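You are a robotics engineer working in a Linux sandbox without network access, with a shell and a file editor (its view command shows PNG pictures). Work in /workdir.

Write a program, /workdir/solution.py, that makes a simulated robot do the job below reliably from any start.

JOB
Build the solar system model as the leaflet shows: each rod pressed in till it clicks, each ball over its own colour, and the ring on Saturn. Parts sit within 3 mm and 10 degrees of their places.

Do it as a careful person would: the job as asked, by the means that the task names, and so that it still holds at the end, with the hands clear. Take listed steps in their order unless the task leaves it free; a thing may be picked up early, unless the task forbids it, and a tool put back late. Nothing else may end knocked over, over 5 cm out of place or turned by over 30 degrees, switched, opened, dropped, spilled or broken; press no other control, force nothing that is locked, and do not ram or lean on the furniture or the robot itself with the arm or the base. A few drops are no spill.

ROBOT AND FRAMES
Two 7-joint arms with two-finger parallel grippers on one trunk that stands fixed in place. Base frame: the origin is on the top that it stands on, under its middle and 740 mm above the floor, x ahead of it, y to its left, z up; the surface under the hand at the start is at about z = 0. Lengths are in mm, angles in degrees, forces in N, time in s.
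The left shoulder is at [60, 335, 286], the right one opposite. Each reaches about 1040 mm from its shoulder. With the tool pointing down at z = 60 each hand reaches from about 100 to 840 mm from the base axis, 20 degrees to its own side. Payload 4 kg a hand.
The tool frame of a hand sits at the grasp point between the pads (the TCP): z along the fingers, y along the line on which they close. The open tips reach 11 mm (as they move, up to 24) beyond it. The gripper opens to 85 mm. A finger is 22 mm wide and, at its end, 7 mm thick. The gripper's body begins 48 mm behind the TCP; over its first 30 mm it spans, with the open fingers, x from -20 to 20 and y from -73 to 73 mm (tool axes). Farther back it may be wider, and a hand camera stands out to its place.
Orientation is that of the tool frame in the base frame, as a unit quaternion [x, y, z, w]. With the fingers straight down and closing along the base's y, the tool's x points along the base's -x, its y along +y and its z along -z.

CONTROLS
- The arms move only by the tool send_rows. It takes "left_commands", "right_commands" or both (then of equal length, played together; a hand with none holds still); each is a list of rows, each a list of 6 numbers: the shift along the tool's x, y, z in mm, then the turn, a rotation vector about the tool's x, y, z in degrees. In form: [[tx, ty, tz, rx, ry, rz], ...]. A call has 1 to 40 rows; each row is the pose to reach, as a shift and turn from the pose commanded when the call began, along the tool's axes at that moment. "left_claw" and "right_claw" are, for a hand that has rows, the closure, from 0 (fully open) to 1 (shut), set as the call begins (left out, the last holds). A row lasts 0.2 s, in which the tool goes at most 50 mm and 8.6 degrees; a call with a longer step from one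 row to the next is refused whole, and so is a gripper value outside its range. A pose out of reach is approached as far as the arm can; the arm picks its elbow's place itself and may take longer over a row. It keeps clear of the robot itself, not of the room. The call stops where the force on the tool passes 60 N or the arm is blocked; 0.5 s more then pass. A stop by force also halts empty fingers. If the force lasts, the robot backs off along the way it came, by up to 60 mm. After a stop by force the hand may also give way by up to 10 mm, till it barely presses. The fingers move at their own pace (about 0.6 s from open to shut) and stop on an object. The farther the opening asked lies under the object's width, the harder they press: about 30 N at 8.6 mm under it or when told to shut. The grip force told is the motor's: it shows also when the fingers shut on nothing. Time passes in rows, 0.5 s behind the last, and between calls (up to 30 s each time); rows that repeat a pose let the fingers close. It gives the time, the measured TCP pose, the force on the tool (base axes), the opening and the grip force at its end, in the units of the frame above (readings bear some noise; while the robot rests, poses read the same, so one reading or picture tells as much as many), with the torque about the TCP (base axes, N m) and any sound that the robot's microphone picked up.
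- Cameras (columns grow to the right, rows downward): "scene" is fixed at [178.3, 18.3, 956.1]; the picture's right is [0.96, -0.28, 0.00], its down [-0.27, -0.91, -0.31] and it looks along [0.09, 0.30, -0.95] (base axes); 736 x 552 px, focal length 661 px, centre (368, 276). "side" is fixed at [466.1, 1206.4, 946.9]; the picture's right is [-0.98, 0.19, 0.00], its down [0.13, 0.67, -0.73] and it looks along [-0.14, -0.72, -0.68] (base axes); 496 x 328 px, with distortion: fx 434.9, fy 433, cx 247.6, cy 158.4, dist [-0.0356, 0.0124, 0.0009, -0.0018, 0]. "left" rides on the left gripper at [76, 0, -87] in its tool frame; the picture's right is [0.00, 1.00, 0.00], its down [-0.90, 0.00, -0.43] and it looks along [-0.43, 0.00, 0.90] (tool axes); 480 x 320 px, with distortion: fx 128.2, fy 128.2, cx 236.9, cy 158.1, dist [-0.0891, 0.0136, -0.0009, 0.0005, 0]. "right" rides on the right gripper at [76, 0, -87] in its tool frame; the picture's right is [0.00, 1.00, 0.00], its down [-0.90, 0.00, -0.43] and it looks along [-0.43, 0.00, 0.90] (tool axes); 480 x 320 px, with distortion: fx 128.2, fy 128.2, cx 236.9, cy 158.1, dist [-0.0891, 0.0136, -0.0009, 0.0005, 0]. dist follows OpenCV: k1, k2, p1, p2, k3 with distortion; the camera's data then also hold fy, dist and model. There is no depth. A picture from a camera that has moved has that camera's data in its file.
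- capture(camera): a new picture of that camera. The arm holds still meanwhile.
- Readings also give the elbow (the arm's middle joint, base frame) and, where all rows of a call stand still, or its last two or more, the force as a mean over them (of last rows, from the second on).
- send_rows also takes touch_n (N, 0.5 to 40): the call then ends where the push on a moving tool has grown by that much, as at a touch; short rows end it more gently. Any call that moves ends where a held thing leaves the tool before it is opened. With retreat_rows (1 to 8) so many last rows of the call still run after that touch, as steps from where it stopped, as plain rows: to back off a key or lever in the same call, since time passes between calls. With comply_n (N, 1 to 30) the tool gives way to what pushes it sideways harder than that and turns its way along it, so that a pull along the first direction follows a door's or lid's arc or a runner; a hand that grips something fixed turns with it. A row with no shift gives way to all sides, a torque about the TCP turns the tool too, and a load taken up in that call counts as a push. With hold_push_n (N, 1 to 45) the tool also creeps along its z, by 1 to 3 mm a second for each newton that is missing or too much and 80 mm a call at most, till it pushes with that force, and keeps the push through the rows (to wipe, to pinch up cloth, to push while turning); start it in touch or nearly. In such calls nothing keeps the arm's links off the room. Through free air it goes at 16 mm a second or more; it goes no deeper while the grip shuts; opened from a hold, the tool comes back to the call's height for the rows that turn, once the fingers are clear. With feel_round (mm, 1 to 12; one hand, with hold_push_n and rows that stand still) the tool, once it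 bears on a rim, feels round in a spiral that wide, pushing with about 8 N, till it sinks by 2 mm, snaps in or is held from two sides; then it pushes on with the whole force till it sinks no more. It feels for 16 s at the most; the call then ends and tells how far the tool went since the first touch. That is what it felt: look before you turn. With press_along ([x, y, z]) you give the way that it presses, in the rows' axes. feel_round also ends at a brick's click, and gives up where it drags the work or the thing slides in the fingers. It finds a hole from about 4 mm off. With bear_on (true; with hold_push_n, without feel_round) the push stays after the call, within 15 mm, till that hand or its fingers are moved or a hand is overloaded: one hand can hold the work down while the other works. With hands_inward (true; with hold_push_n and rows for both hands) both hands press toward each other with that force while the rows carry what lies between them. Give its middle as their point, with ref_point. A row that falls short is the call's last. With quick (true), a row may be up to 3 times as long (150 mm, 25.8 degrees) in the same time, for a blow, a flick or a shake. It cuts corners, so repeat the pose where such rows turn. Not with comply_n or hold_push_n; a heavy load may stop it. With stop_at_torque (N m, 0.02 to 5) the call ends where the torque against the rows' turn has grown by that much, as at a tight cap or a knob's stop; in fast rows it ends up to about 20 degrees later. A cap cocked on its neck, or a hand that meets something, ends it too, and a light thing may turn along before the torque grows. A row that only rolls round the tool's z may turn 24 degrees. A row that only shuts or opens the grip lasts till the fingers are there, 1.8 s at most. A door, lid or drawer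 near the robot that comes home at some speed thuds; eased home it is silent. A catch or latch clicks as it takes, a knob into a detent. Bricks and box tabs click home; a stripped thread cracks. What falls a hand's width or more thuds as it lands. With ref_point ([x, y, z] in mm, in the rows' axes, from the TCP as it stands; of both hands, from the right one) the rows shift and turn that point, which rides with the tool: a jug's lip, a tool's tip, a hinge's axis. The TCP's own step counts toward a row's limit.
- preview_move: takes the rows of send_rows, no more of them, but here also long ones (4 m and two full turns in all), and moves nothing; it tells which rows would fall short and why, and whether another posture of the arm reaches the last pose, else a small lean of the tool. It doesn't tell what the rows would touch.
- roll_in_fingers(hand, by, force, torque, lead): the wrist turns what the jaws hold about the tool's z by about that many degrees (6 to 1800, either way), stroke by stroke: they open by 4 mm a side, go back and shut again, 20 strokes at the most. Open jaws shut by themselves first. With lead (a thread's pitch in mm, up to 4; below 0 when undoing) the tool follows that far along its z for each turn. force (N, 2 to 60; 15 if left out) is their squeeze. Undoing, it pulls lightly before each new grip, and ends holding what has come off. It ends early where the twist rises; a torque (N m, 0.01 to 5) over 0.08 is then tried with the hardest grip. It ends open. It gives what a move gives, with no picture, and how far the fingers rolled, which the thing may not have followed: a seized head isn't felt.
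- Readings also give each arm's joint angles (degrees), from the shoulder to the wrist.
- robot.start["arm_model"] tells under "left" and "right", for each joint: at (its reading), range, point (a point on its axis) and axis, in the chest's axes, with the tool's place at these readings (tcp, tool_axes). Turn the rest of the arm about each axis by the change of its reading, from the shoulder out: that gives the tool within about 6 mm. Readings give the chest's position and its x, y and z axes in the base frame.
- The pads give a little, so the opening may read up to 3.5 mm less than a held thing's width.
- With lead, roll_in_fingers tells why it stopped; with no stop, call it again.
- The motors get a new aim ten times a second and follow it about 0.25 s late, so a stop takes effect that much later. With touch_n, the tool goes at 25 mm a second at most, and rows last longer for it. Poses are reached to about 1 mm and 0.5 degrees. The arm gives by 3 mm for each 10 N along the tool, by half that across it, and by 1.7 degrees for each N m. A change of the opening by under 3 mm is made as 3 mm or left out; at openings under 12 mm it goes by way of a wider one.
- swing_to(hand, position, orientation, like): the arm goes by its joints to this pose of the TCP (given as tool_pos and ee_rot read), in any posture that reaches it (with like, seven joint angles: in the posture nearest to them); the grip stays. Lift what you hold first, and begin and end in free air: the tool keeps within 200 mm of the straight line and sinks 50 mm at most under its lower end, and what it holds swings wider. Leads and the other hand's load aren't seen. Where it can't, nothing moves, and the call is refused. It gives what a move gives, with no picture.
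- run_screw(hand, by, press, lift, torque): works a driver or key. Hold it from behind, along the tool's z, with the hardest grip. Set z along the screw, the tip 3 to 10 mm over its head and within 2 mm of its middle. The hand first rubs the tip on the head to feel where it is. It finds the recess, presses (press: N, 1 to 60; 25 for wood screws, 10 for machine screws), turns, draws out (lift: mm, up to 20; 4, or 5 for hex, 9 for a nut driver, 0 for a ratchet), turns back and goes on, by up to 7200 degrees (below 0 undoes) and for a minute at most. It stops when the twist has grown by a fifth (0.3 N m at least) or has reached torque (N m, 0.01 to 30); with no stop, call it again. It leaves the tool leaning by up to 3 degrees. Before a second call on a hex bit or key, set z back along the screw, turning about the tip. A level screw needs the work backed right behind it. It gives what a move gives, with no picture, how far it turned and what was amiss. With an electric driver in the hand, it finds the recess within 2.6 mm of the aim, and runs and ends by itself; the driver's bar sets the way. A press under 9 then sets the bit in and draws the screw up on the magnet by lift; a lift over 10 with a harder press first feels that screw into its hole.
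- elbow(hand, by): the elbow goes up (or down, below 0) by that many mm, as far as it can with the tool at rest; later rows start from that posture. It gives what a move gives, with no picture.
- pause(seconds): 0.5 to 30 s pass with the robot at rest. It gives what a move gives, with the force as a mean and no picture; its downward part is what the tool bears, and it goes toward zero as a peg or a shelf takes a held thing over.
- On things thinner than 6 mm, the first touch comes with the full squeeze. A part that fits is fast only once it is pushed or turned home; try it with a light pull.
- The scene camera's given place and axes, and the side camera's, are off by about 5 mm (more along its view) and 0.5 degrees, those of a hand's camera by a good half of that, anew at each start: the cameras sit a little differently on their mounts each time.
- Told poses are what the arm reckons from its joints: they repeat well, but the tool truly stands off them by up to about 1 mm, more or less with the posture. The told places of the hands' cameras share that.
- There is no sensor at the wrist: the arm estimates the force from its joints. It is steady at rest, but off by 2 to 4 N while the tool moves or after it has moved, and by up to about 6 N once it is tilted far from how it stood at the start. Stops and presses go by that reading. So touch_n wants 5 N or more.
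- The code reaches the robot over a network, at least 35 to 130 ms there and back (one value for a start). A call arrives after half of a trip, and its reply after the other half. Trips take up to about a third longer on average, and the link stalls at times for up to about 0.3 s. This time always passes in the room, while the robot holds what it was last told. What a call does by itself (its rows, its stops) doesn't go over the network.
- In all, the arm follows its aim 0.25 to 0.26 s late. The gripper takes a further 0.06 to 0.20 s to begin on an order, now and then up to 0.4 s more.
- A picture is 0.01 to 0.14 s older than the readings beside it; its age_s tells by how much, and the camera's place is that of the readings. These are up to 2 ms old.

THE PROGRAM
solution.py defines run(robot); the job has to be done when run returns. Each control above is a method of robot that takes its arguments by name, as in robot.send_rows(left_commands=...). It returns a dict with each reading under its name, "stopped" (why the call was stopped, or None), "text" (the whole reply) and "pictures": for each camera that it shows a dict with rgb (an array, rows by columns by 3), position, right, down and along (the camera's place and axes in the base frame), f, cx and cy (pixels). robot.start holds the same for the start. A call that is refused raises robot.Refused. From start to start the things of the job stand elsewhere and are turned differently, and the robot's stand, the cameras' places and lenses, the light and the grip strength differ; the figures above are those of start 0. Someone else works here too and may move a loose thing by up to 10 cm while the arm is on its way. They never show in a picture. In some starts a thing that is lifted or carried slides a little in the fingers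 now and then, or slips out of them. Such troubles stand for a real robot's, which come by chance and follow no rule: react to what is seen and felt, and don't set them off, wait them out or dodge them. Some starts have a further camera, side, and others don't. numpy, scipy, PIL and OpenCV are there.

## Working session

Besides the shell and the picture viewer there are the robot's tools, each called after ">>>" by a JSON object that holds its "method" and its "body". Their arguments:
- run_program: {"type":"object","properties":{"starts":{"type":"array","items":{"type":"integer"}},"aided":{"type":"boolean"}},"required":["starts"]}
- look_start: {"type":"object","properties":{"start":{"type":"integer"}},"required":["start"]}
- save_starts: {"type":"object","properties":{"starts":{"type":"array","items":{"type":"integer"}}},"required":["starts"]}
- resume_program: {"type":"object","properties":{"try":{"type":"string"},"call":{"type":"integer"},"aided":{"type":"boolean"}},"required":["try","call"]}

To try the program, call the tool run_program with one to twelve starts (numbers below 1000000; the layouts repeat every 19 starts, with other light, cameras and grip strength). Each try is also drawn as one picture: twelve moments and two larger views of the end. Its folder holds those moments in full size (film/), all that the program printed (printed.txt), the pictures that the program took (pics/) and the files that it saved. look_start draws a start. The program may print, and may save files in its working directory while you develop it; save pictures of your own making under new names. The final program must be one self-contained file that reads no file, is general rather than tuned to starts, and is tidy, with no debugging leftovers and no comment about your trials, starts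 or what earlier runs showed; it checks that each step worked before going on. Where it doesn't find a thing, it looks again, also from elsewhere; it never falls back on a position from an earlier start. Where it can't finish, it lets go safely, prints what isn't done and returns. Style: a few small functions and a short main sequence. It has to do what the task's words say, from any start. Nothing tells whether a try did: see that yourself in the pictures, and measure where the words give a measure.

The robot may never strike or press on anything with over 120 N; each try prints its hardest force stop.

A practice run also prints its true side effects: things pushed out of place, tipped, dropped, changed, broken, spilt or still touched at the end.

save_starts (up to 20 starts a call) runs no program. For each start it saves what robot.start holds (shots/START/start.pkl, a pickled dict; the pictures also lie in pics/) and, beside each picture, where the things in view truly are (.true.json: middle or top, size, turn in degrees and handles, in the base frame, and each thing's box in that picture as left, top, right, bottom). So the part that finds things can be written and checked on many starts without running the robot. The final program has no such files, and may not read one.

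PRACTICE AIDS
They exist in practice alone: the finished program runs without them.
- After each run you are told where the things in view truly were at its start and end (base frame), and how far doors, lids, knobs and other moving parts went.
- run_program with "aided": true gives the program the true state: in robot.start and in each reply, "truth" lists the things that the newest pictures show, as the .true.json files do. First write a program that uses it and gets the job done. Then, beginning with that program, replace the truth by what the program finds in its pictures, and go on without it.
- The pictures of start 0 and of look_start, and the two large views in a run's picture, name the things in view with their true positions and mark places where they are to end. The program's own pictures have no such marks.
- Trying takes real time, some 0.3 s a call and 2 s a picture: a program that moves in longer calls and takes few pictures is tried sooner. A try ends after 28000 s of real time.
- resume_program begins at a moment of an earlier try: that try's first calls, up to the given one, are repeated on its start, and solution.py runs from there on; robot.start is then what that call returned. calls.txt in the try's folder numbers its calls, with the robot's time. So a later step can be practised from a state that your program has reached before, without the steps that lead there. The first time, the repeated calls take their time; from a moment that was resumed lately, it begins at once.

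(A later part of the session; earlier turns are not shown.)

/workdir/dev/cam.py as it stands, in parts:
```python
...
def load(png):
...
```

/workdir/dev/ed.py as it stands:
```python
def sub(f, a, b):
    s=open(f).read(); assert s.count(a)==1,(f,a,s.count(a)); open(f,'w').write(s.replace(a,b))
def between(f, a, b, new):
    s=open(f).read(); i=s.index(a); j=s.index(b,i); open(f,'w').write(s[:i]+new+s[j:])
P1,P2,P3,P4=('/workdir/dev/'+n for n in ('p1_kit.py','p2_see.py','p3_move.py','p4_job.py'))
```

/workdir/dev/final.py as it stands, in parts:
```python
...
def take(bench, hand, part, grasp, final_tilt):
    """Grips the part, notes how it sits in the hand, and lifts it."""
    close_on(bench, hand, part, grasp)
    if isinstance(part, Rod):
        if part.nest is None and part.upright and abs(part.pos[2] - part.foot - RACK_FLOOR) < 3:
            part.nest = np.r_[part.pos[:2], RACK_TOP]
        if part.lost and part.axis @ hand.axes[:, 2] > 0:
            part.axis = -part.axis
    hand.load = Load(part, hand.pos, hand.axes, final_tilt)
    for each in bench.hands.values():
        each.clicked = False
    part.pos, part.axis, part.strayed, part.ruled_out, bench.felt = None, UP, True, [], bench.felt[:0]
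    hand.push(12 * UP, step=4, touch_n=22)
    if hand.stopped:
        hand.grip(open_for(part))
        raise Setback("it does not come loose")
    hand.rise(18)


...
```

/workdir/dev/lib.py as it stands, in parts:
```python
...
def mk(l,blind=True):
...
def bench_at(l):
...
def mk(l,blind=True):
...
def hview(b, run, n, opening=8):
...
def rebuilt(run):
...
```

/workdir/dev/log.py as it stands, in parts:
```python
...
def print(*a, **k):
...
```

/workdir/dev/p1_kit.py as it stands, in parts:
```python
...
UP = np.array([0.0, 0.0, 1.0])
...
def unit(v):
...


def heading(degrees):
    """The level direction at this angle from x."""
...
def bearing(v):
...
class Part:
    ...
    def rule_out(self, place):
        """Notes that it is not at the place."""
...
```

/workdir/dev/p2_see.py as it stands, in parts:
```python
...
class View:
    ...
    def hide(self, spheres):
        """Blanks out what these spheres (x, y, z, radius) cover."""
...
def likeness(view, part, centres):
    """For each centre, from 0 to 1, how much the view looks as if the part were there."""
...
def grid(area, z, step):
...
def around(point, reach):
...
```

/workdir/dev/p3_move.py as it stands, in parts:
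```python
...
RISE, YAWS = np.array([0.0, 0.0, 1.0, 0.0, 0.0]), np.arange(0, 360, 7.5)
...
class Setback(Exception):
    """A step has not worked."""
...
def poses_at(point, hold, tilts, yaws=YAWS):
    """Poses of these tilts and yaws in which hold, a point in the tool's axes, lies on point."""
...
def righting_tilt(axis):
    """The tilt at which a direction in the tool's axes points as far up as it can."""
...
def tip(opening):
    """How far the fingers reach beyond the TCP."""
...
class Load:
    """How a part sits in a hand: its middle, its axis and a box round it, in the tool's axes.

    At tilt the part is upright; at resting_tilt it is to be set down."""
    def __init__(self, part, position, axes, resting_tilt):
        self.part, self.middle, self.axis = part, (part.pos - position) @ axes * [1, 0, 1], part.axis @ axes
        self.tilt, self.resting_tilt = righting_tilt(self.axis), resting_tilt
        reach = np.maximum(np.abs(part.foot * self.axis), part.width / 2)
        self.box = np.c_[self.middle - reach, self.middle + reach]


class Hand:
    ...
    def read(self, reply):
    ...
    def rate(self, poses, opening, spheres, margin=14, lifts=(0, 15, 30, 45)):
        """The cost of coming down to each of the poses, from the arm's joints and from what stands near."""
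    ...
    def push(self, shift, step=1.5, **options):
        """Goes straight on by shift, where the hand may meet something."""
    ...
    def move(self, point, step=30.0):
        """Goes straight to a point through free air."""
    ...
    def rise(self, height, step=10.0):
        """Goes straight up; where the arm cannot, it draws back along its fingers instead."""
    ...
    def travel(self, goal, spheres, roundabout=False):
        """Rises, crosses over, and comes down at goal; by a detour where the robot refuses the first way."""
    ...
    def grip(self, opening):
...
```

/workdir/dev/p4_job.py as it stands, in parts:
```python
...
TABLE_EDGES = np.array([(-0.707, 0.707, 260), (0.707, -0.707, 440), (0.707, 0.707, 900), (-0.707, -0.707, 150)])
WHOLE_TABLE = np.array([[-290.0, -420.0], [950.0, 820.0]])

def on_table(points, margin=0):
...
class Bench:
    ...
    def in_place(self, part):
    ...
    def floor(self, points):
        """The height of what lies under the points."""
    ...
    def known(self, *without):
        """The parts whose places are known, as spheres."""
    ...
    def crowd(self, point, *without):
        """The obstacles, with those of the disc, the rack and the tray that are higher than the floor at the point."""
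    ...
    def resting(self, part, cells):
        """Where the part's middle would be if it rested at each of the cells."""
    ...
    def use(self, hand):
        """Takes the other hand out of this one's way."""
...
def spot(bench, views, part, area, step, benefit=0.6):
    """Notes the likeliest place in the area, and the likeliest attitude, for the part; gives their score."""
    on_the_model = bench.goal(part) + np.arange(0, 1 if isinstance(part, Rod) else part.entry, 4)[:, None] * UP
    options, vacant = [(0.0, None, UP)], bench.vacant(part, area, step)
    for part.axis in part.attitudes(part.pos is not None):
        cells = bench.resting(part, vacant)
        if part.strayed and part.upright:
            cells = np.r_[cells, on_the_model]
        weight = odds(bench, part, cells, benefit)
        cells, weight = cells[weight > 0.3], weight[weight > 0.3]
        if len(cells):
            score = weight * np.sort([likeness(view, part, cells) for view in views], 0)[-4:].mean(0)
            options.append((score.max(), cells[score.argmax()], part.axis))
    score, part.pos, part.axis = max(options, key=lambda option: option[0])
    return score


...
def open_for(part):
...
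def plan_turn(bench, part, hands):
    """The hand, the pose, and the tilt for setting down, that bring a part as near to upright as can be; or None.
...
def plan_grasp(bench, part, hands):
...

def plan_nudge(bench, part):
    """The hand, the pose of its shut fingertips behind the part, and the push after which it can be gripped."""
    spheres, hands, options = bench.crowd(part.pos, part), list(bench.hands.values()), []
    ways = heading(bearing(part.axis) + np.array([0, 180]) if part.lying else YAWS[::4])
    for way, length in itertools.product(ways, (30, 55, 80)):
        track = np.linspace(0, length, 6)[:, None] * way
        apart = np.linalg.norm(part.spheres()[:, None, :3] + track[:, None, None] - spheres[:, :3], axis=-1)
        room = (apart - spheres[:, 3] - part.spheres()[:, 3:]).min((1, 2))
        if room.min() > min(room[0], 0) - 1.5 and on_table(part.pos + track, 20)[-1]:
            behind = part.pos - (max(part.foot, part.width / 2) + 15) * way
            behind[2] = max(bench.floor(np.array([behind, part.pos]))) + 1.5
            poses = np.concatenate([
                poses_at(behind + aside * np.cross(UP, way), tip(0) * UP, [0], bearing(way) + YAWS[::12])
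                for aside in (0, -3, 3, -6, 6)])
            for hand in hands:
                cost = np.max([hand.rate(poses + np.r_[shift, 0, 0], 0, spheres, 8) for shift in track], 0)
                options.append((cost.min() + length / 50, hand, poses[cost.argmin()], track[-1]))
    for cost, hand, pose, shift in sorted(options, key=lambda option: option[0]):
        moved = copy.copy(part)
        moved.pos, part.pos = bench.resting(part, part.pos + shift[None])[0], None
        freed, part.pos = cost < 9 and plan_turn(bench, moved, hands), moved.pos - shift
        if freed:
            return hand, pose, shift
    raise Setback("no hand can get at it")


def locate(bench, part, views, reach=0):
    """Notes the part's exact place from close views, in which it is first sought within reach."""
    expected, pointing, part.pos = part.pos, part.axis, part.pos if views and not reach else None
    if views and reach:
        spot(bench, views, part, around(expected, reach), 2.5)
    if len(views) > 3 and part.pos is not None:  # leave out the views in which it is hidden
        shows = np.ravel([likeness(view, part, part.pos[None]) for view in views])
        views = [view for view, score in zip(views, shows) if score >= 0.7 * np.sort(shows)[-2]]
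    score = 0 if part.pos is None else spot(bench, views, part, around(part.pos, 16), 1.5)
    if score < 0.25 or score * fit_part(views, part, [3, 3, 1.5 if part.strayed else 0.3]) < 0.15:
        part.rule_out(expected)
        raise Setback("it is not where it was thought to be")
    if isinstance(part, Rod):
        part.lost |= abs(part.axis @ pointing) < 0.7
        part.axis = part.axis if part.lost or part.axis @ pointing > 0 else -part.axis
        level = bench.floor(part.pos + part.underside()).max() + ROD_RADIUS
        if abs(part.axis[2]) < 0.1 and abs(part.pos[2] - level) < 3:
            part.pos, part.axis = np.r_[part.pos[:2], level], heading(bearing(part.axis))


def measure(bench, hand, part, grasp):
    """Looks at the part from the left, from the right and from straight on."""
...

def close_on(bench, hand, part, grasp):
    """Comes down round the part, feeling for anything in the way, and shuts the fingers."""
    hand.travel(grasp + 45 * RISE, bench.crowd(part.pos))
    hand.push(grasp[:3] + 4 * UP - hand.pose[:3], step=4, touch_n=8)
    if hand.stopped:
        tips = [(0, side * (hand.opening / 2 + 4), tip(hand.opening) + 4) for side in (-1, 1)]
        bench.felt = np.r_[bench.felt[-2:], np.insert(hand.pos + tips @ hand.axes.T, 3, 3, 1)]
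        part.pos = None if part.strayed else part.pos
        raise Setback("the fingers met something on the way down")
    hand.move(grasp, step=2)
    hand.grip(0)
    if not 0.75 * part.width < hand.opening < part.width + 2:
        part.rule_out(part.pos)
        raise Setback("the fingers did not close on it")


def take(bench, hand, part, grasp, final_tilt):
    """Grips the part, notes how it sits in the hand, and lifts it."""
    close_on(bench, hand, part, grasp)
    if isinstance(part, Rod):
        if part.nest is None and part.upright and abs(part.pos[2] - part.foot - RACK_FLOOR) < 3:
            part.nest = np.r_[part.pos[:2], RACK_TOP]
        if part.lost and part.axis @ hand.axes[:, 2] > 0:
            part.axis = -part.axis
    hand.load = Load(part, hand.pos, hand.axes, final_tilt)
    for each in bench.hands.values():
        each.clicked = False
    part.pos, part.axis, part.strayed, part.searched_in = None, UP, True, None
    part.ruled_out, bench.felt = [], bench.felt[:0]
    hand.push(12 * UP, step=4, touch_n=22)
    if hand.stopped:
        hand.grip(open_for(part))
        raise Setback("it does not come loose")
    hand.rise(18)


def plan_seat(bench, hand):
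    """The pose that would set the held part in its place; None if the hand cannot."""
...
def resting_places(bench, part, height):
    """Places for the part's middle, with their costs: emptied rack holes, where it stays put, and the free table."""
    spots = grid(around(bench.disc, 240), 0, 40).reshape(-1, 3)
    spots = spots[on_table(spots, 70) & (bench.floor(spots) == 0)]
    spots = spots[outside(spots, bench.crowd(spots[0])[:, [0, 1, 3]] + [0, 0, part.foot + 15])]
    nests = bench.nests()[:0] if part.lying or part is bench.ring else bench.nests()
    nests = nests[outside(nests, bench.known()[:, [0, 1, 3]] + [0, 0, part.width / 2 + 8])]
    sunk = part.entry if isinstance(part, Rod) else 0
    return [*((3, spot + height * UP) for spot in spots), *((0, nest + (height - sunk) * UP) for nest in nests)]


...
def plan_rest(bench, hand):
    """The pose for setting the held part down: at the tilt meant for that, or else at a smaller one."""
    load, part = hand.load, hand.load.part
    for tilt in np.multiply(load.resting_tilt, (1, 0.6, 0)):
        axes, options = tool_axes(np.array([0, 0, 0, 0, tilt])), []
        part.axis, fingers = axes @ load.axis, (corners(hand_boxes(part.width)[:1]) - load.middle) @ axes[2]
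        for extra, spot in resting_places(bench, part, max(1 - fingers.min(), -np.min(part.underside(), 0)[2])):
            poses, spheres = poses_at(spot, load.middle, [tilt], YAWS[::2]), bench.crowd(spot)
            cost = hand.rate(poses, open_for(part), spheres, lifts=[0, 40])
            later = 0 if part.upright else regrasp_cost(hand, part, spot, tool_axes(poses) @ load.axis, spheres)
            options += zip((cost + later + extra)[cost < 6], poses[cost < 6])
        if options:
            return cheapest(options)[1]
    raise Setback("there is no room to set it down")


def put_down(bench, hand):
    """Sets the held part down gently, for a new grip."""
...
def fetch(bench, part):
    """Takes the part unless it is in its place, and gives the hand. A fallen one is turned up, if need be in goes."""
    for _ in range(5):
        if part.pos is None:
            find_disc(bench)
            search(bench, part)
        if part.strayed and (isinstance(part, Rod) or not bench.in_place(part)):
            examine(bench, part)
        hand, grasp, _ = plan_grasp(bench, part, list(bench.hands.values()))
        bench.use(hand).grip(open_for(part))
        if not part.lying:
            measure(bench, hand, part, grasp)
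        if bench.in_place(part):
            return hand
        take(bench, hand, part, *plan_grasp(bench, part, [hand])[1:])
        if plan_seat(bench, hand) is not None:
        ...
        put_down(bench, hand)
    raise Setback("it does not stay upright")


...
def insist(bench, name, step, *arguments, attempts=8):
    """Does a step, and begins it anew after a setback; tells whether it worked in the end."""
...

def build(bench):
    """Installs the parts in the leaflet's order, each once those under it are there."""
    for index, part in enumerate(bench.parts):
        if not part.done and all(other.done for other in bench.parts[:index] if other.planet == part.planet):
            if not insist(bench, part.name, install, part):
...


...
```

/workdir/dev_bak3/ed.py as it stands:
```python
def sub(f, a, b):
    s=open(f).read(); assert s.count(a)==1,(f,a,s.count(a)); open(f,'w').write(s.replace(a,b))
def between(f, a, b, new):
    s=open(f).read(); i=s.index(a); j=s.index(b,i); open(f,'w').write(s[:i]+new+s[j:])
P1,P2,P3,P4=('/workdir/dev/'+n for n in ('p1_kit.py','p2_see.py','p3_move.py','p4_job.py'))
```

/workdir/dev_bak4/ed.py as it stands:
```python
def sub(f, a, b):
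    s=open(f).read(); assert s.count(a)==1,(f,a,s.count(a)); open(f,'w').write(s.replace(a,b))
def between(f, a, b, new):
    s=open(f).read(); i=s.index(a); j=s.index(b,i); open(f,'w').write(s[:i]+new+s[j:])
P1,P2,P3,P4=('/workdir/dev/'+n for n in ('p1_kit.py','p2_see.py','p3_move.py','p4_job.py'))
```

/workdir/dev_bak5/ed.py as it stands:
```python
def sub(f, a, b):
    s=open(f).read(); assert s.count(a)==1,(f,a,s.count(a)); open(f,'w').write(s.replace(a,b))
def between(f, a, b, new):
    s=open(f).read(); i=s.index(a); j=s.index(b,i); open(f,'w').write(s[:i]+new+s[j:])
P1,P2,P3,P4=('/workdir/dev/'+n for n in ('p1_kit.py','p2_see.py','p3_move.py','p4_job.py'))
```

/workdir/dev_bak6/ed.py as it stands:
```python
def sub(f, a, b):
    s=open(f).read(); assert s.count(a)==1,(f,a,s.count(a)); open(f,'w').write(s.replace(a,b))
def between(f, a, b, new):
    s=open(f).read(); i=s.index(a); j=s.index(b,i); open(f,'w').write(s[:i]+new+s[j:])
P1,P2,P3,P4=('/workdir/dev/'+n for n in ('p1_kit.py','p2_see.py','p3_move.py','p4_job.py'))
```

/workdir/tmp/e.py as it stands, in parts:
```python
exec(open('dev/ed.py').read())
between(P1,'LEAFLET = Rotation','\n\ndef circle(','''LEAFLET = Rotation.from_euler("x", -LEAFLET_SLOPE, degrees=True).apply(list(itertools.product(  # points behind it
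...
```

```bash
cd /workdir && python3 - <<'E'
exec(open('dev/ed.py').read())
between(P4, 'def plan_nudge(', 'def locate(', '')
between(P4, 'def close_on(', 'def take(', '''def reach_down(bench, hand, part, pose):
    """Comes down to a pose at the part, feeling for anything in the way."""
    hand.travel(pose + 45 * RISE, bench.crowd(part.pos))
    hand.push(pose[:3] + 4 * UP - hand.pose[:3], step=4, touch_n=8)
    if hand.stopped:
        tips = [(0, side * (hand.opening / 2 + 4), tip(hand.opening) + 4) for side in (-1, 1)]
        bench.felt = np.r_[bench.felt[-2:], np.insert(hand.pos + tips @ hand.axes.T, 3, 3, 1)]
        part.pos = None if part.strayed else part.pos
        raise Setback("the fingers met something on the way down")
    hand.move(pose, step=2)


def nudges(bench, part):
    """The ways to push the part aside with shut fingertips, each as cost, hand, pose behind the part, and shift."""
    spheres, body = bench.crowd(part.pos, part), part.spheres()
    ways = heading(bearing(part.axis) + np.array([0, 180]) if part.lying else YAWS[::4])
    for way, length in itertools.product(ways, (30, 55, 80)):
        track = np.linspace(0, length, 6)[:, None] * way
        apart = np.linalg.norm(body[:, None, :3] + track[:, None, None] - spheres[:, :3], axis=-1)
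        room = (apart - spheres[:, 3] - body[:, 3:]).min((1, 2))
        if room.min() > min(room[0], 0) - 1.5 and on_table(part.pos + track, 20)[-1]:
            behind = part.pos - (15 + (part.foot if part.lying else part.width / 2)) * way
            behind[2] = bench.floor(np.array([behind, part.pos])).max() + 2.5
            poses = np.concatenate([poses_at(behind + aside * np.cross(UP, way), tip(0) * UP, [0], bearing(way) + YAWS[::12])
                                    for aside in (0, -3, 3, -6, 6)])
            for hand in bench.hands.values():
                cost = np.max([hand.rate(poses + np.r_[shift, 0, 0], 0, spheres, 8) for shift in track], 0)
                if cost.min() < 8:
                    yield cost.min() + length / 50, hand, poses[cost.argmin()], (length + 5) * way


def nudge(bench, part):
    """Pushes a part that lies where no hand can grip it to where one can."""
    def frees(option):
        part.pos = bench.resting(part, start + option[3][None])[0]
        plan, part.pos = plan_turn(bench, part, list(bench.hands.values())), start
        return plan

    start, loose = part.pos, abs(part.pos[2] - bench.resting(part, part.pos[None])[0, 2]) < 6
    choice = next(filter(frees, sorted(nudges(bench, part), key=lambda option: option[0])), None) if loose else None
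    if choice is None:
        part.pos = None
        raise Setback("no hand can get at it")
    _, hand, pose, shift = choice
    bench.use(hand).grip(0)
    reach_down(bench, hand, part, pose)
    part.pos, bench.felt = None, bench.felt[:0]
    hand.push(shift, step=4, touch_n=10)
    hand.push(-4 * unit(shift), step=4)
    hand.rise(45)


''')
sub(P4, '''    close_on(bench, hand, part, grasp)
''', '''    reach_down(bench, hand, part, grasp)
    hand.grip(0)
    if not 0.75 * part.width < hand.opening < part.width + 2:
        part.rule_out(part.pos)
        raise Setback("the fingers did not close on it")
''')
sub(P4, 'Load(part, hand.pos, hand.axes, final_tilt)', 'Load(part, hand, final_tilt)')
sub(P3, '''    At tilt the part is upright; at resting_tilt it is to be set down."""
    def __init__(self, part, position, axes, resting_tilt):
        self.part, self.middle, self.axis = part, (part.pos - position) @ axes * [1, 0, 1], part.axis @ axes
        self.tilt, self.resting_tilt = righting_tilt(self.axis), resting_tilt
''', '''    At tilt the part is upright; at resting_tilt it is to be set down. taken_at is the pose in which it was gripped."""
    def __init__(self, part, hand, resting_tilt):
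        self.part, self.middle, self.axis = part, (part.pos - hand.pos) @ hand.axes * [1, 0, 1], part.axis @ hand.axes
        self.tilt, self.resting_tilt, self.taken_at = righting_tilt(self.axis), resting_tilt, hand.pose
''')
sub(P4, '''    raise Setback("there is no room to set it down")''', '''    return load.taken_at''')
sub(P4, 'at the tilt meant for that, or else at a smaller one."""', 'at the tilt meant for that, at a smaller one, or back where it was."""')
sub(P4, 'spots = grid(around(bench.disc, 240), 0, 40).reshape(-1, 3)', 'spots = grid(around(bench.disc, 300), 0, 40).reshape(-1, 3)')
sub(P4, 'on_table(spots, 70)', 'on_table(spots, 80)')
between(P4, '''        hand, grasp, _ = plan_grasp(''', '''    raise Setback("it does not stay upright")''', '''        plan = plan_grasp(bench, part, list(bench.hands.values()))
        if plan is None:
            nudge(bench, part)
            continue
        hand, grasp, _ = plan
        bench.use(hand).grip(open_for(part))
        if not part.lying:
            measure(bench, hand, part, grasp)
            plan = plan_grasp(bench, part, [hand])
        if bench.in_place(part):
            return hand
        if plan is not None:
            take(bench, hand, part, *plan[1:])
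            if plan_seat(bench, hand) is not None:
                return hand
            put_down(bench, hand)
''')
sub(P4, 'raise Setback("it does not stay upright")', 'raise Setback("it could not be taken upright")')
sub(P4, '''        build(bench)
        insist(bench, "looking it over", review, attempts=2)
        build(bench)
''', '''        for _ in range(2):
            build(bench)
            insist(bench, "looking it over", review, attempts=2)
''')
E
cat > dev/t_exam.py <<'E'
exec(open('/workdir/dev/lib.py').read())
import warnings; warnings.simplefilter('ignore')
cases = [c for c in pickle.load(open('tmp/set.pkl', 'rb')) if sys.argv[1] in c['part'] + ' all']
_spot, _fit = spot, fit_part
S = {}
def spot(*a, **k): S['score'] = _spot(*a, **k); return S['score']
def fit_part(v, p, s): S['sup'] = _fit(v, p, s); S['n'] = len(v); return S['sup']
for c in cases:
    b, p = bench_at(c); b.leaflet = c['leaflet'] if c['leaflet'] is not None else np.array([516, 267, 0, 45.])
    for r, n in zip(b.rods, c['nests'] or []): r.nest = n
    if len(sys.argv) > 2 and c['name'][:3] in ('208', '211'):
        run = '032_start' + c['name'][:3]; bb = rebuilt(run); b.first_view = bb.first_view; p.searched_in = hview(bb, run, c['name'][4:] + '_scene'); p.searched_in.hide(b.known(p))
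    p.strayed = True; vs, others = [mk(l) for l in c['views']], b.known(p); S.clear()
    for view in vs: view.hide(others[np.linalg.norm(others[:, :3] - view.eye, axis=1) < np.linalg.norm(p.pos - view.eye)])
    try: locate(b, p, vs, 50); r = 'PASS'
    except Setback: r = 'reject'
    T = [np.array(t['centre']) - p.pos for t in c['truth'] or [] if p.pos is not None and np.linalg.norm(np.array(t['centre']) - p.pos) < 15]
    print(c['name'], c['label'], p.name[:5], r, f"{S['score']:.2f} x {S.get('sup', 0):.2f} {S.get('n')}v", p.pos, p.axis.round(2).tolist() if p.lying else '', *T[:1])
E
time python3 dev/t_exam.py rod; python3 dev/t_exam.py rod odds | head -11
```

```text
211/124 False white PASS 0.74 x 0.67 2v [234.3 279.4  53.1] 
211/160 False white PASS 0.86 x 0.73 2v [236.2 262.1  52.9] 
211/193 False white PASS 0.67 x 0.87 2v [235.  264.3  53.2] 
211/229 False white PASS 0.88 x 0.71 2v [234.3 271.   52.5] 
211/301 False white PASS 0.46 x 0.66 3v [288.5 286.2  28. ] [-0.33, 0.94, 0.0]
211/333 False white PASS 0.51 x 0.58 2v [291.8 287.9  28. ] [-0.17, 0.99, 0.0]
211/456 False grey  PASS 0.58 x 0.62 2v [388.5 216.5  63.6] 
211/582 False grey  PASS 0.59 x 0.70 2v [387.1 223.5  64.4] 
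208/221 True grey  PASS 0.50 x 0.86 4v [431.9 443.2   4. ] [-0.89, 0.46, 0.0]
208/256 True grey  PASS 0.57 x 0.90 4v [431.3 444.1   4. ] [-0.89, 0.46, 0.0]
208/325 True grey  PASS 0.56 x 0.86 4v [431.7 443.7   4. ] [-0.89, 0.46, 0.0]
025.17/224 True grey  PASS 0.71 x 0.80 5v [282.  387.9  31. ] [0.81, 0.58, -0.03]
025.17/352 True grey  PASS 0.59 x 0.64 4v [324.1 417.6  49.4] 
025.17/394 True grey  PASS 0.70 x 0.94 5v [569.6 591.2   4. ] [-0.48, 0.87, 0.0]
025.17/488 True grey  PASS 0.59 x 0.74 4v [324.2 417.2  49.8] 
025.17/533 True grey  PASS 0.71 x 0.94 5v [585.7 602.7   4. ] [0.5, -0.87, -0.0]
031.103/113 True white PASS 0.90 x 0.80 6v [306.5 354.8  28. ] [0.77, 0.64, 0.0]
031.103/228 True white PASS 0.91 x 0.95 2v [242.6 331.8  37.9] 
031.103/275 True white PASS 0.60 x 0.79 5v [281.7 539.7   4. ] [0.5, -0.87, -0.0]
211/124 False white reject 0.21 x 0.00 Nonev None [0.17, 0.94, -0.29]
211/160 False white reject 0.23 x 0.00 Nonev None 
211/193 False white reject 0.11 x 0.00 Nonev None [-0.41, 0.89, 0.2]
211/229 False white PASS 0.25 x 0.66 3v [224.2 239.9  29. ] 
211/301 False white PASS 0.43 x 0.67 3v [288.8 287.3  28.4] [-0.39, 0.91, -0.15]
211/333 False white PASS 0.40 x 0.60 4v [294.2 291.8  28. ] [-0.63, 0.78, 0.0]
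211/456 False grey  PASS 0.57 x 0.63 2v [391.7 217.5  63.7] 
211/582 False grey  PASS 0.57 x 0.71 2v [387.3 223.5  64.4] 
208/221 True grey  PASS 0.49 x 0.86 4v [431.9 443.2   4. ] [-0.89, 0.46, 0.0]
208/256 True grey  PASS 0.57 x 0.90 4v [431.3 444.1   4. ] [-0.89, 0.46, 0.0]
208/325 True grey  PASS 0.56 x 0.86 4v [431.7 443.7   4. ] [-0.89, 0.46, 0.0]
real	0m25.634s
user	0m25.466s
sys	0m0.404s
```

```bash
cd /workdir && python3 - <<'E'
exec(open('dev/ed.py').read())
between(P4, '    expected, pointing, part.pos = part.pos', '        part.rule_out(expected)', '''    expected, pointing, score = part.pos, part.axis, min(len(views), 1)
    if views and reach:
        part.pos = None
        score = spot(bench, views, part, around(expected, reach), 2.5)
    part.searched_in = None
    if score > 0.25:
        views = sorted(views, key=lambda view: -likeness(view, part, part.pos[None])[0])[:CLEAREST_VIEWS]
        score = spot(bench, views, part, around(part.pos, 16), 1.5)
    needed = 0.33 if reach and isinstance(part, Rod) else 0.15
    if score <= 0.25 or score * fit_part(views, part, [3, 3, 1.5 if part.strayed else 0.3]) < needed:
''')
sub(P4, ', 0)[-4:].mean(0)', ', 0)[-CLEAREST_VIEWS:].mean(0)')
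sub(P4, 'WHOLE_TABLE = np', 'CLEAREST_VIEWS = 4  # of more views than this, some may show the part hidden\nWHOLE_TABLE = np')
sub(P4, '''part.pos, part.axis, part.strayed, part.searched_in = None, UP, True, None
    part.ruled_out, bench.felt = [], bench.felt[:0]
''', '''part.pos, part.axis, part.strayed, part.ruled_out, bench.felt = None, UP, True, [], bench.felt[:0]
''')
E
python3 dev/t_exam.py all | awk '{$NF=$NF};1' | cut -c1-110 > tmp/a.txt & python3 dev/t_exam.py rod odds | head -11 | cut -c1-100; wait; cat tmp/a.txt
```

```text
211/124 False white reject 0.19 x 0.00 Nonev None [0.26, 0.97, 0.0]
211/160 False white reject 0.19 x 0.00 Nonev None 
211/193 False white reject 0.01 x 0.00 Nonev None [-0.5, 0.87, 0.0]
211/229 False white reject 0.19 x 0.00 Nonev None 
211/301 False white reject 0.41 x 0.57 4v None [-0.33, 0.94, -0.03]
211/333 False white reject 0.40 x 0.60 4v None [-0.63, 0.78, -0.02]
211/456 False grey  reject 0.42 x 0.53 4v None 
211/582 False grey  reject 0.42 x 0.48 4v None 
208/221 True grey  PASS 0.50 x 0.86 4v [431.9 443.2   4. ] [-0.89, 0.46, 0.0]
208/256 True grey  PASS 0.57 x 0.90 4v [431.3 444.1   4. ] [-0.89, 0.46, 0.0]
208/325 True grey  PASS 0.56 x 0.86 4v [431.7 443.7   4. ] [-0.89, 0.46, 0.0]
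211/124 False white reject 0.51 x 0.55 4v None
211/160 False white reject 0.53 x 0.45 4v None
211/193 False white reject 0.38 x 0.52 4v None
211/229 False white reject 0.50 x 0.49 4v None
211/301 False white reject 0.41 x 0.61 4v None [-0.33, 0.94, -0.03]
211/333 False white reject 0.42 x 0.62 4v None [-0.15, 0.99, 0.01]
211/456 False grey reject 0.42 x 0.53 4v None
211/582 False grey reject 0.42 x 0.48 4v None
208/221 True grey PASS 0.50 x 0.86 4v [431.9 443.2 4. ] [-0.89, 0.46, 0.0]
208/256 True grey PASS 0.57 x 0.90 4v [431.3 444.1 4. ] [-0.89, 0.46, 0.0]
208/325 True grey PASS 0.56 x 0.86 4v [431.7 443.7 4. ] [-0.89, 0.46, 0.0]
025.14/387 True mars PASS 0.83 x 0.98 4v [166.9 165.8 25.1]
025.14/482 True mars PASS 0.90 x 0.99 4v [304.7 110.5 12.9]
025.14/575 True mars PASS 0.83 x 0.95 4v [530.9 536.3 36. ]
025.14/660 True mars PASS 0.84 x 0.98 4v [452.9 544.1 35.9]
025.14/701 True mars PASS 0.84 x 0.92 4v [531. 536.8 35.8]
025.14/740 True mars PASS 0.82 x 1.00 4v [530.7 536.4 36.3]
025.17/224 True grey PASS 0.71 x 0.82 4v [282.2 388. 28. ] [0.81, 0.58, 0.0]
025.17/352 True grey PASS 0.59 x 0.64 4v [324.1 417.6 49.4]
025.17/394 True grey PASS 0.70 x 0.97 4v [569.4 591. 4. ] [-0.49, 0.87, 0.0]
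025.17/488 True grey PASS 0.59 x 0.74 4v [324.2 417.2 49.8]
025.17/533 True grey PASS 0.71 x 0.96 4v [585.7 602.8 4. ] [0.5, -0.87, -0.0]
025.18/368 True neptu PASS 0.76 x 0.96 4v [180.2 294.9 15.5]
026.14/20 True mars PASS 0.78 x 0.98 4v [167.1 165.5 25.3] [-0.1 0.5 0.7]
026.14/115 True mars PASS 0.89 x 0.99 4v [283.8 98.9 12.6] [1.2 0.1 0.4]
026.14/163 True mars PASS 0.88 x 0.95 4v [531.5 536.8 35.6] [-0.5 1.2 0.4]
026.14/260 True venus PASS 0.88 x 0.92 4v [314. 260.1 36.9] [0. 0.9 0.1]
026.14/325 True mercu PASS 0.74 x 0.87 4v [345.2 148. 11.5] [-0.2 0. -0.5]
026.14/374 True mercu PASS 0.81 x 0.95 4v [530.9 536.9 35. ] [ 0.1 0.1 -0. ]
026.14/412 True mercu PASS 0.80 x 0.99 4v [531.2 536.3 35.4] [-0.2 0.7 -0.4]
026.14/479 True satur reject 0.13 x 0.00 Nonev None
027.14/6 True satur PASS 0.51 x 0.61 4v [389.3 42.6 17.9] [-1.3 0.4 0.1]
027.14/56 True satur PASS 0.62 x 0.81 4v [530.5 536.6 41.8] [-0.5 0.4 0.2]
027.14/125 True jupit PASS 0.89 x 0.94 4v [400.4 245.9 46.2] [-0.4 1.1 0.8]
027.14/197 True sun b PASS 0.89 x 0.98 4v [242.4 228. 26.8] [-0.4 -0. 0.2]
027.14/241 True sun b PASS 0.88 x 0.94 4v [285.4 172.3 27.1] [-0.4 -0.3 -0.1]
027.14/290 True sun b PASS 0.88 x 0.97 4v [453. 543.8 51.6] [ 0. 0.2 -0.6]
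027.14/336 True sun b PASS 0.87 x 0.87 4v [530.6 536.5 50.7] [-0.6 0.5 0.3]
027.14/427 True sun b PASS 0.85 x 0.95 4v [451.6 544.7 50.9] [ 0.4 0.3 -0.9]
027.14/472 True sun b PASS 0.90 x 0.85 4v [529.6 534.7 50.7] [-0.6 0.3 0.3]
027.14/537 True ring PASS 0.59 x 0.45 4v [564. 445.8 15.9] [-0. 3.2 0.1]
027.14/577 True ring reject 0.12 x 0.00 Nonev None
027.14/601 True ring PASS 0.54 x 0.40 4v [573.2 445. 17.4] [ 3.8 2. -1.4]
027.14/634 True ring PASS 0.55 x 0.44 4v [573.1 445.3 17.4] [ 3.9 1.7 -1.4]
027.14/671 True ring PASS 0.87 x 0.95 4v [601.4 497.1 2.4]
031.102/485 True venus PASS 0.59 x 0.88 4v [343.8 130.4 13.5]
031.102/538 True venus PASS 0.63 x 0.85 4v [290. 171.9 13.5]
031.102/587 True venus PASS 0.66 x 0.87 4v [527.5 539.4 35.6]
031.103/113 True white PASS 0.89 x 0.81 4v [306.4 354.9 28. ] [0.76, 0.64, 0.0]
031.103/228 True white PASS 0.72 x 0.91 4v [242.7 331.2 38.1]
031.103/275 True white PASS 0.60 x 0.80 4v [281.5 539.5 4. ] [0.48, -0.87, -0.0]
031.106/461 True earth PASS 0.77 x 0.95 4v [194.3 102.9 26.6]
031.106/554 True earth PASS 0.76 x 1.00 4v [530.3 537.4 38.3]
031.107/401 True mars PASS 0.81 x 0.86 4v [123. 151.3 24.2]
```

```bash
cd /workdir; ls dev; wc -l dev/p*.py; cat dev/mk.sh; cat dev/p1_kit.py
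```

```text
base.py
cam.py
clean_032.py
e1.py
e2.py
e3.py
e4.py
e5.py
e6.py
e7.py
e8.py
ed.py
final.py
lib.py
log.py
mk.sh
mont.py
p1_kit.py
p2_see.py
p3_move.py
p4_job.py
resume.py
t_dry.py
t_exam.py
t_false.py
t_feat.py
t_hand.py
t_scene.py
t_seat.py
t_set.py
t_turn.py
x_drop.py
x_hop.py
x_res.py
x_rods.py
x_slip.py
x_sw.py
x_t1.py
x_t2.py
x_t3.py
  220 dev/p1_kit.py
  248 dev/p2_see.py
  278 dev/p3_move.py
  714 dev/p4_job.py
 1460 total
#!/bin/sh
cd /workdir; cat dev/p1_kit.py dev/p2_see.py dev/p3_move.py dev/p4_job.py > dev/final.py
cat dev/final.py $@ > solution.py; python3 -c "import ast;ast.parse(open('solution.py').read())"; wc -l dev/final.py
"""Builds the solar system model: nine rods clicked into the disc, nine balls on them, the ring on Saturn."""
import copy
import itertools
import re

import cv2
import numpy as np
from scipy.ndimage import maximum_filter
from scipy.optimize import least_squares
from scipy.spatial.transform import Rotation

UP = np.array([0.0, 0.0, 1.0])

# ---------------------------------------------------------------- the kit (mm, degrees)

DISC_TOP, DISC_RADIUS, SOCKET_RADIUS, SOCKET_DEPTH = 24.0, 128.0, 12.0, 15.0
RACK_TOP, RACK_FLOOR, RACK_PITCH, RACK_HALF = 24.0, 6.0, (60.0, 50.0, 0.0), (77.0, 67.0)
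TRAY_TOP, PEG_HEIGHT, TRAY_PITCH, TRAY_HALF = 12.0, 10.0, (85.0, 72.0, 0.0), (110.0, 95.0)
ROD_RADIUS, BALL_FLAT, LEDGE_RADIUS, LEDGE_DROP = 4.0, 6.0, 22.0, 3.5
RING_OUTER, RING_INNER, RING_THICKNESS, STAND_TOP = 29.0, 19.0, 5.0, 14.0
LEAFLET_REACH, LEAFLET_LENGTH, LEAFLET_SLOPE = 210.0, 300.0, 60.0

# A tone is (log red/green, log green/blue, log brightness against the picture's bright parts).
RODS = {  # length, tone
    "white": (58.0, (0.01, 0.04, -0.05)),
    "grey": (80.0, (0.0, 0.01, -0.6)),
    "black": (102.0, (0.02, 0.04, -1.4)),
}
PLANETS = {  # in the leaflet's order: rod, socket (radius, angle), ball radius, peg on the tray, tone
    "neptune": ("white", (112, 356), 16.5, (1, 0), (0.15, -0.62, -0.75)),
    "uranus": ("white", (104, 288), 17.0, (0, -1), (-0.62, 0.01, -0.55)),
    "mars": ("white", (80, 322), 13.0, (1, -1), (0.78, 0.20, -0.9)),
    "earth": ("grey", (72, 145), 15.0, (-1, 0), (-0.51, -0.27, -0.7)),
    "venus": ("grey", (65, 25), 14.0, (1, 1), (0.05, 0.19, -0.2)),
    "mercury": ("grey", (58, 248), 12.0, (0, 0), (-0.02, -0.04, -0.5)),
    "saturn": ("black", (96, 200), 18.0, (0, 1), (0.13, 0.35, -0.35)),
    "jupiter": ("black", (88, 86), 23.0, (-1, 1), (0.36, 0.45, -0.4)),
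    "sun": ("black", (0, 0), 27.0, (-1, -1), (0.22, 1.09, -0.4)),
}
RING_TONE = (0.14, 0.47, -0.35)


def unit(v):
    return v / (np.linalg.norm(v, axis=-1, keepdims=True) + 1e-9)


def heading(degrees):
    """The level direction at this angle from x."""
    a = np.radians(degrees)
    return np.stack([np.cos(a), np.sin(a), 0 * a], -1)


def bearing(v):
    return np.degrees(np.arctan2(v[1], v[0]))


def placed(points, pose):
    """Points of a body, seen in the base frame; pose is x, y, z, yaw and optionally two leans."""
    angles = np.r_[pose[3:], 0, 0][:3]
    return Rotation.from_euler("ZYX", angles, degrees=True).apply(points) + pose[:3]


def relative(points, pose):
    """Points of the base frame, seen from a level body."""
    return placed(points - pose[:3], [0, 0, 0, -pose[3]])


SOCKETS = {name: spec[1][0] * heading(spec[1][1]) for name, spec in PLANETS.items()}
PEGS = np.array([(*spec[3], 0) for spec in PLANETS.values()]) * TRAY_PITCH
RACK_HOLES = np.array(list(itertools.product((-1, 0, 1), (-1, 0, 1), (0,)))) * RACK_PITCH
LEAFLET = Rotation.from_euler("x", -LEAFLET_SLOPE, degrees=True).apply(list(itertools.product(  # points behind it
    np.linspace(35 - LEAFLET_REACH, LEAFLET_REACH - 35, 9), np.linspace(0, 30 - LEAFLET_LENGTH, 7), [-54])))


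def circle(centre, radius, eye, count=24):
    """Outline of a level circle: points, and outward normals square to the line of sight."""
    out = heading(np.arange(count) * 360 / count)
    points = centre[..., None, :] + radius * out
    return points, unit(np.cross(points - eye, np.cross(UP, out)))


def beads(start, end, radius):
    """A rod-shaped obstacle as a row of spheres (x, y, z, radius)."""
    centres = np.linspace(start, end, 2 + int(1.5 * np.linalg.norm(np.subtract(end, start)) / radius))
    return np.c_[centres, np.full(len(centres), radius)]


def joined(outlines):
    return tuple(np.concatenate(each, -2) for each in zip(*outlines))


class Part:
    """A loose part of the kit.

    pos is its middle (None while unknown) and axis the direction that is to point up. Its lowest point lies foot
    under its middle; when it is in place, its middle is seat above the disc, having gone down by entry from the
    first touch. It goes in from capture off, stops lower from funnel off, and cannot fall once it is in by catch.
    tilts are those that suit the hand. It has strayed once it has left its holder, and is lost while it is not
    known which way up it is."""
    handle = 0.0

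    def __init__(self, name, planet, tone, width, foot):
        self.name, self.planet, self.tone, self.width, self.foot = name, planet, np.array(tone), width, foot
        self.pos, self.axis, self.ruled_out, self.searched_in = None, UP, [], None
        self.strayed, self.lost, self.done = False, False, False

    @property
    def upright(self):
        return self.axis[2] > 0.98

    @property
    def lying(self):
        """Whether it is a rod that stands on neither end."""
        return False

    def rule_out(self, place):
        """Notes that it is not at the place."""
        self.pos, self.ruled_out = None, [*self.ruled_out, (*place[:2], 12)]

    def underside(self):
        """Points on which it may rest, from its middle."""
        return [-self.foot * UP]

    def attitudes(self, roughly_known):
        """The directions that its axis may have."""
        return [self.axis]


class Rod(Part):
    """Only one end clicks in, and both look alike: once a rod has been lost, its axis may point the wrong way."""
    capture, funnel, catch, entry, tilts = 0.65, 2.7, 7.5, SOCKET_DEPTH, (0, -7, 7, -14, 14, -20, -26, -33)

    def __init__(self, planet):
        colour = PLANETS[planet][0]
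        length, tone = RODS[colour]
        super().__init__(f"{colour} rod of {planet}", planet, tone, 2 * ROD_RADIUS, length / 2)
        self.seat, self.handle, self.nest = self.foot - SOCKET_DEPTH, 0.36 * self.foot, None

    @property
    def lying(self):
        return abs(self.axis[2]) < 0.98

    def underside(self):
        along = np.linspace(-self.foot, self.foot, 9)[:, None] * self.axis
        return along - ROD_RADIUS * UP if self.lying else [-self.foot * UP]

    def attitudes(self, roughly_known):
        if not roughly_known:
            return [UP, *heading(np.arange(0, 180, 5))]
        turns = itertools.product((-5, 0, 5), np.arange(-0.4, 0.41, 0.1))
        return [unit(heading(bearing(self.axis) + turn) + rise * UP) for turn, rise in turns] if self.lying else [UP]

    def spheres(self):
        return beads(self.pos - (self.foot - 2) * self.axis, self.pos + (self.foot - 2) * self.axis, ROD_RADIUS + 0.5)

    def body(self, centre, eye, count=None):
        hidden, count = (0, count or 10) if self.lying else (RACK_TOP - RACK_FLOOR, count or 5)
        return centre[..., None, :] + np.linspace(hidden + 4 - self.foot, self.foot - 4, count)[:, None] * self.axis

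    def outline(self, centre, eye, count=24):
        core = self.body(centre, eye, count // 2)
        side = unit(np.cross(core - eye, self.axis))
        ends = np.repeat([self.axis, -self.axis], count // 12, 0) if self.lying else []
        caps = [(centre[..., None, :] + self.foot * end, end + 0 * core[..., :1, :]) for end in ends]
        return joined([*((core + ROD_RADIUS * s, s) for s in (side, -side)), *caps])


class Ball(Part):
    capture, funnel, catch, tilts = 2.0, 0.0, 5.0, (35, 30, 40, 25, 45, 18, 52, 10, 0, -10, -20)

    def __init__(self, planet):
        rod, _, self.radius, _, tone = PLANETS[planet]
        width = 2 * (LEDGE_RADIUS if planet == "saturn" else self.radius)
        super().__init__(f"{planet} ball", planet, tone, width, np.sqrt(self.radius ** 2 - BALL_FLAT ** 2))
        bore = min(1.2 * self.radius, 20)
        self.seat, self.entry = RODS[rod][0] - SOCKET_DEPTH + self.radius - bore, bore - self.radius + self.foot

    def underside(self):
        return [-(self.foot if self.upright else self.radius) * UP]

    def spheres(self):
        return np.array([[*self.pos, self.width / 2]])

    def rim(self, centre, eye, count):
        sight = (centre - eye)[..., None, :]
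        across = unit(np.cross(sight, UP + [1e-3, 0, 0]))
        turn = heading(np.arange(count) * 360 / count)
        out = turn[:, :1] * across + turn[:, 1:2] * unit(np.cross(sight, across))
        return out, self.radius / np.sqrt(np.maximum(1 - self.radius ** 2 / (sight ** 2).sum(-1, keepdims=True), 0.1))

    def body(self, centre, eye):
        out, radius = self.rim(centre, eye, 6)
        return centre[..., None, :] + 0.6 * radius * out

    def outline(self, centre, eye, count=24):
        out, radius = self.rim(centre, eye, count)
        outlines = [(centre[..., None, :] + radius * out, out)]
        if self.planet == "saturn" and self.upright:
            outlines.append(circle(centre - LEDGE_DROP * UP, LEDGE_RADIUS, eye, count // 2))
        return joined(outlines)


class Ring(Part):
    capture, funnel, catch, entry, tilts = 2.5, 0.0, 9.0, 18.0, (15, 8, 22, 0, 30, -10, 40, -20)

    def __init__(self):
        super().__init__("ring", "saturn", RING_TONE, 2 * RING_OUTER, RING_THICKNESS / 2)
        self.seat = Ball("saturn").seat

    def spheres(self):
        return np.c_[circle(self.pos, RING_OUTER - 4, UP)[0], np.full(24, 4.5)]

    def body(self, centre, eye):
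        return circle(centre + self.foot * UP, (RING_OUTER + RING_INNER) / 2, eye, 8)[0]

    def outline(self, centre, eye, count=24):
        top = centre + self.foot * UP
        inner, outward = circle(top, RING_INNER, eye, count // 2)
        return joined([circle(top, RING_OUTER, eye, count // 2), (inner, -outward)])
```

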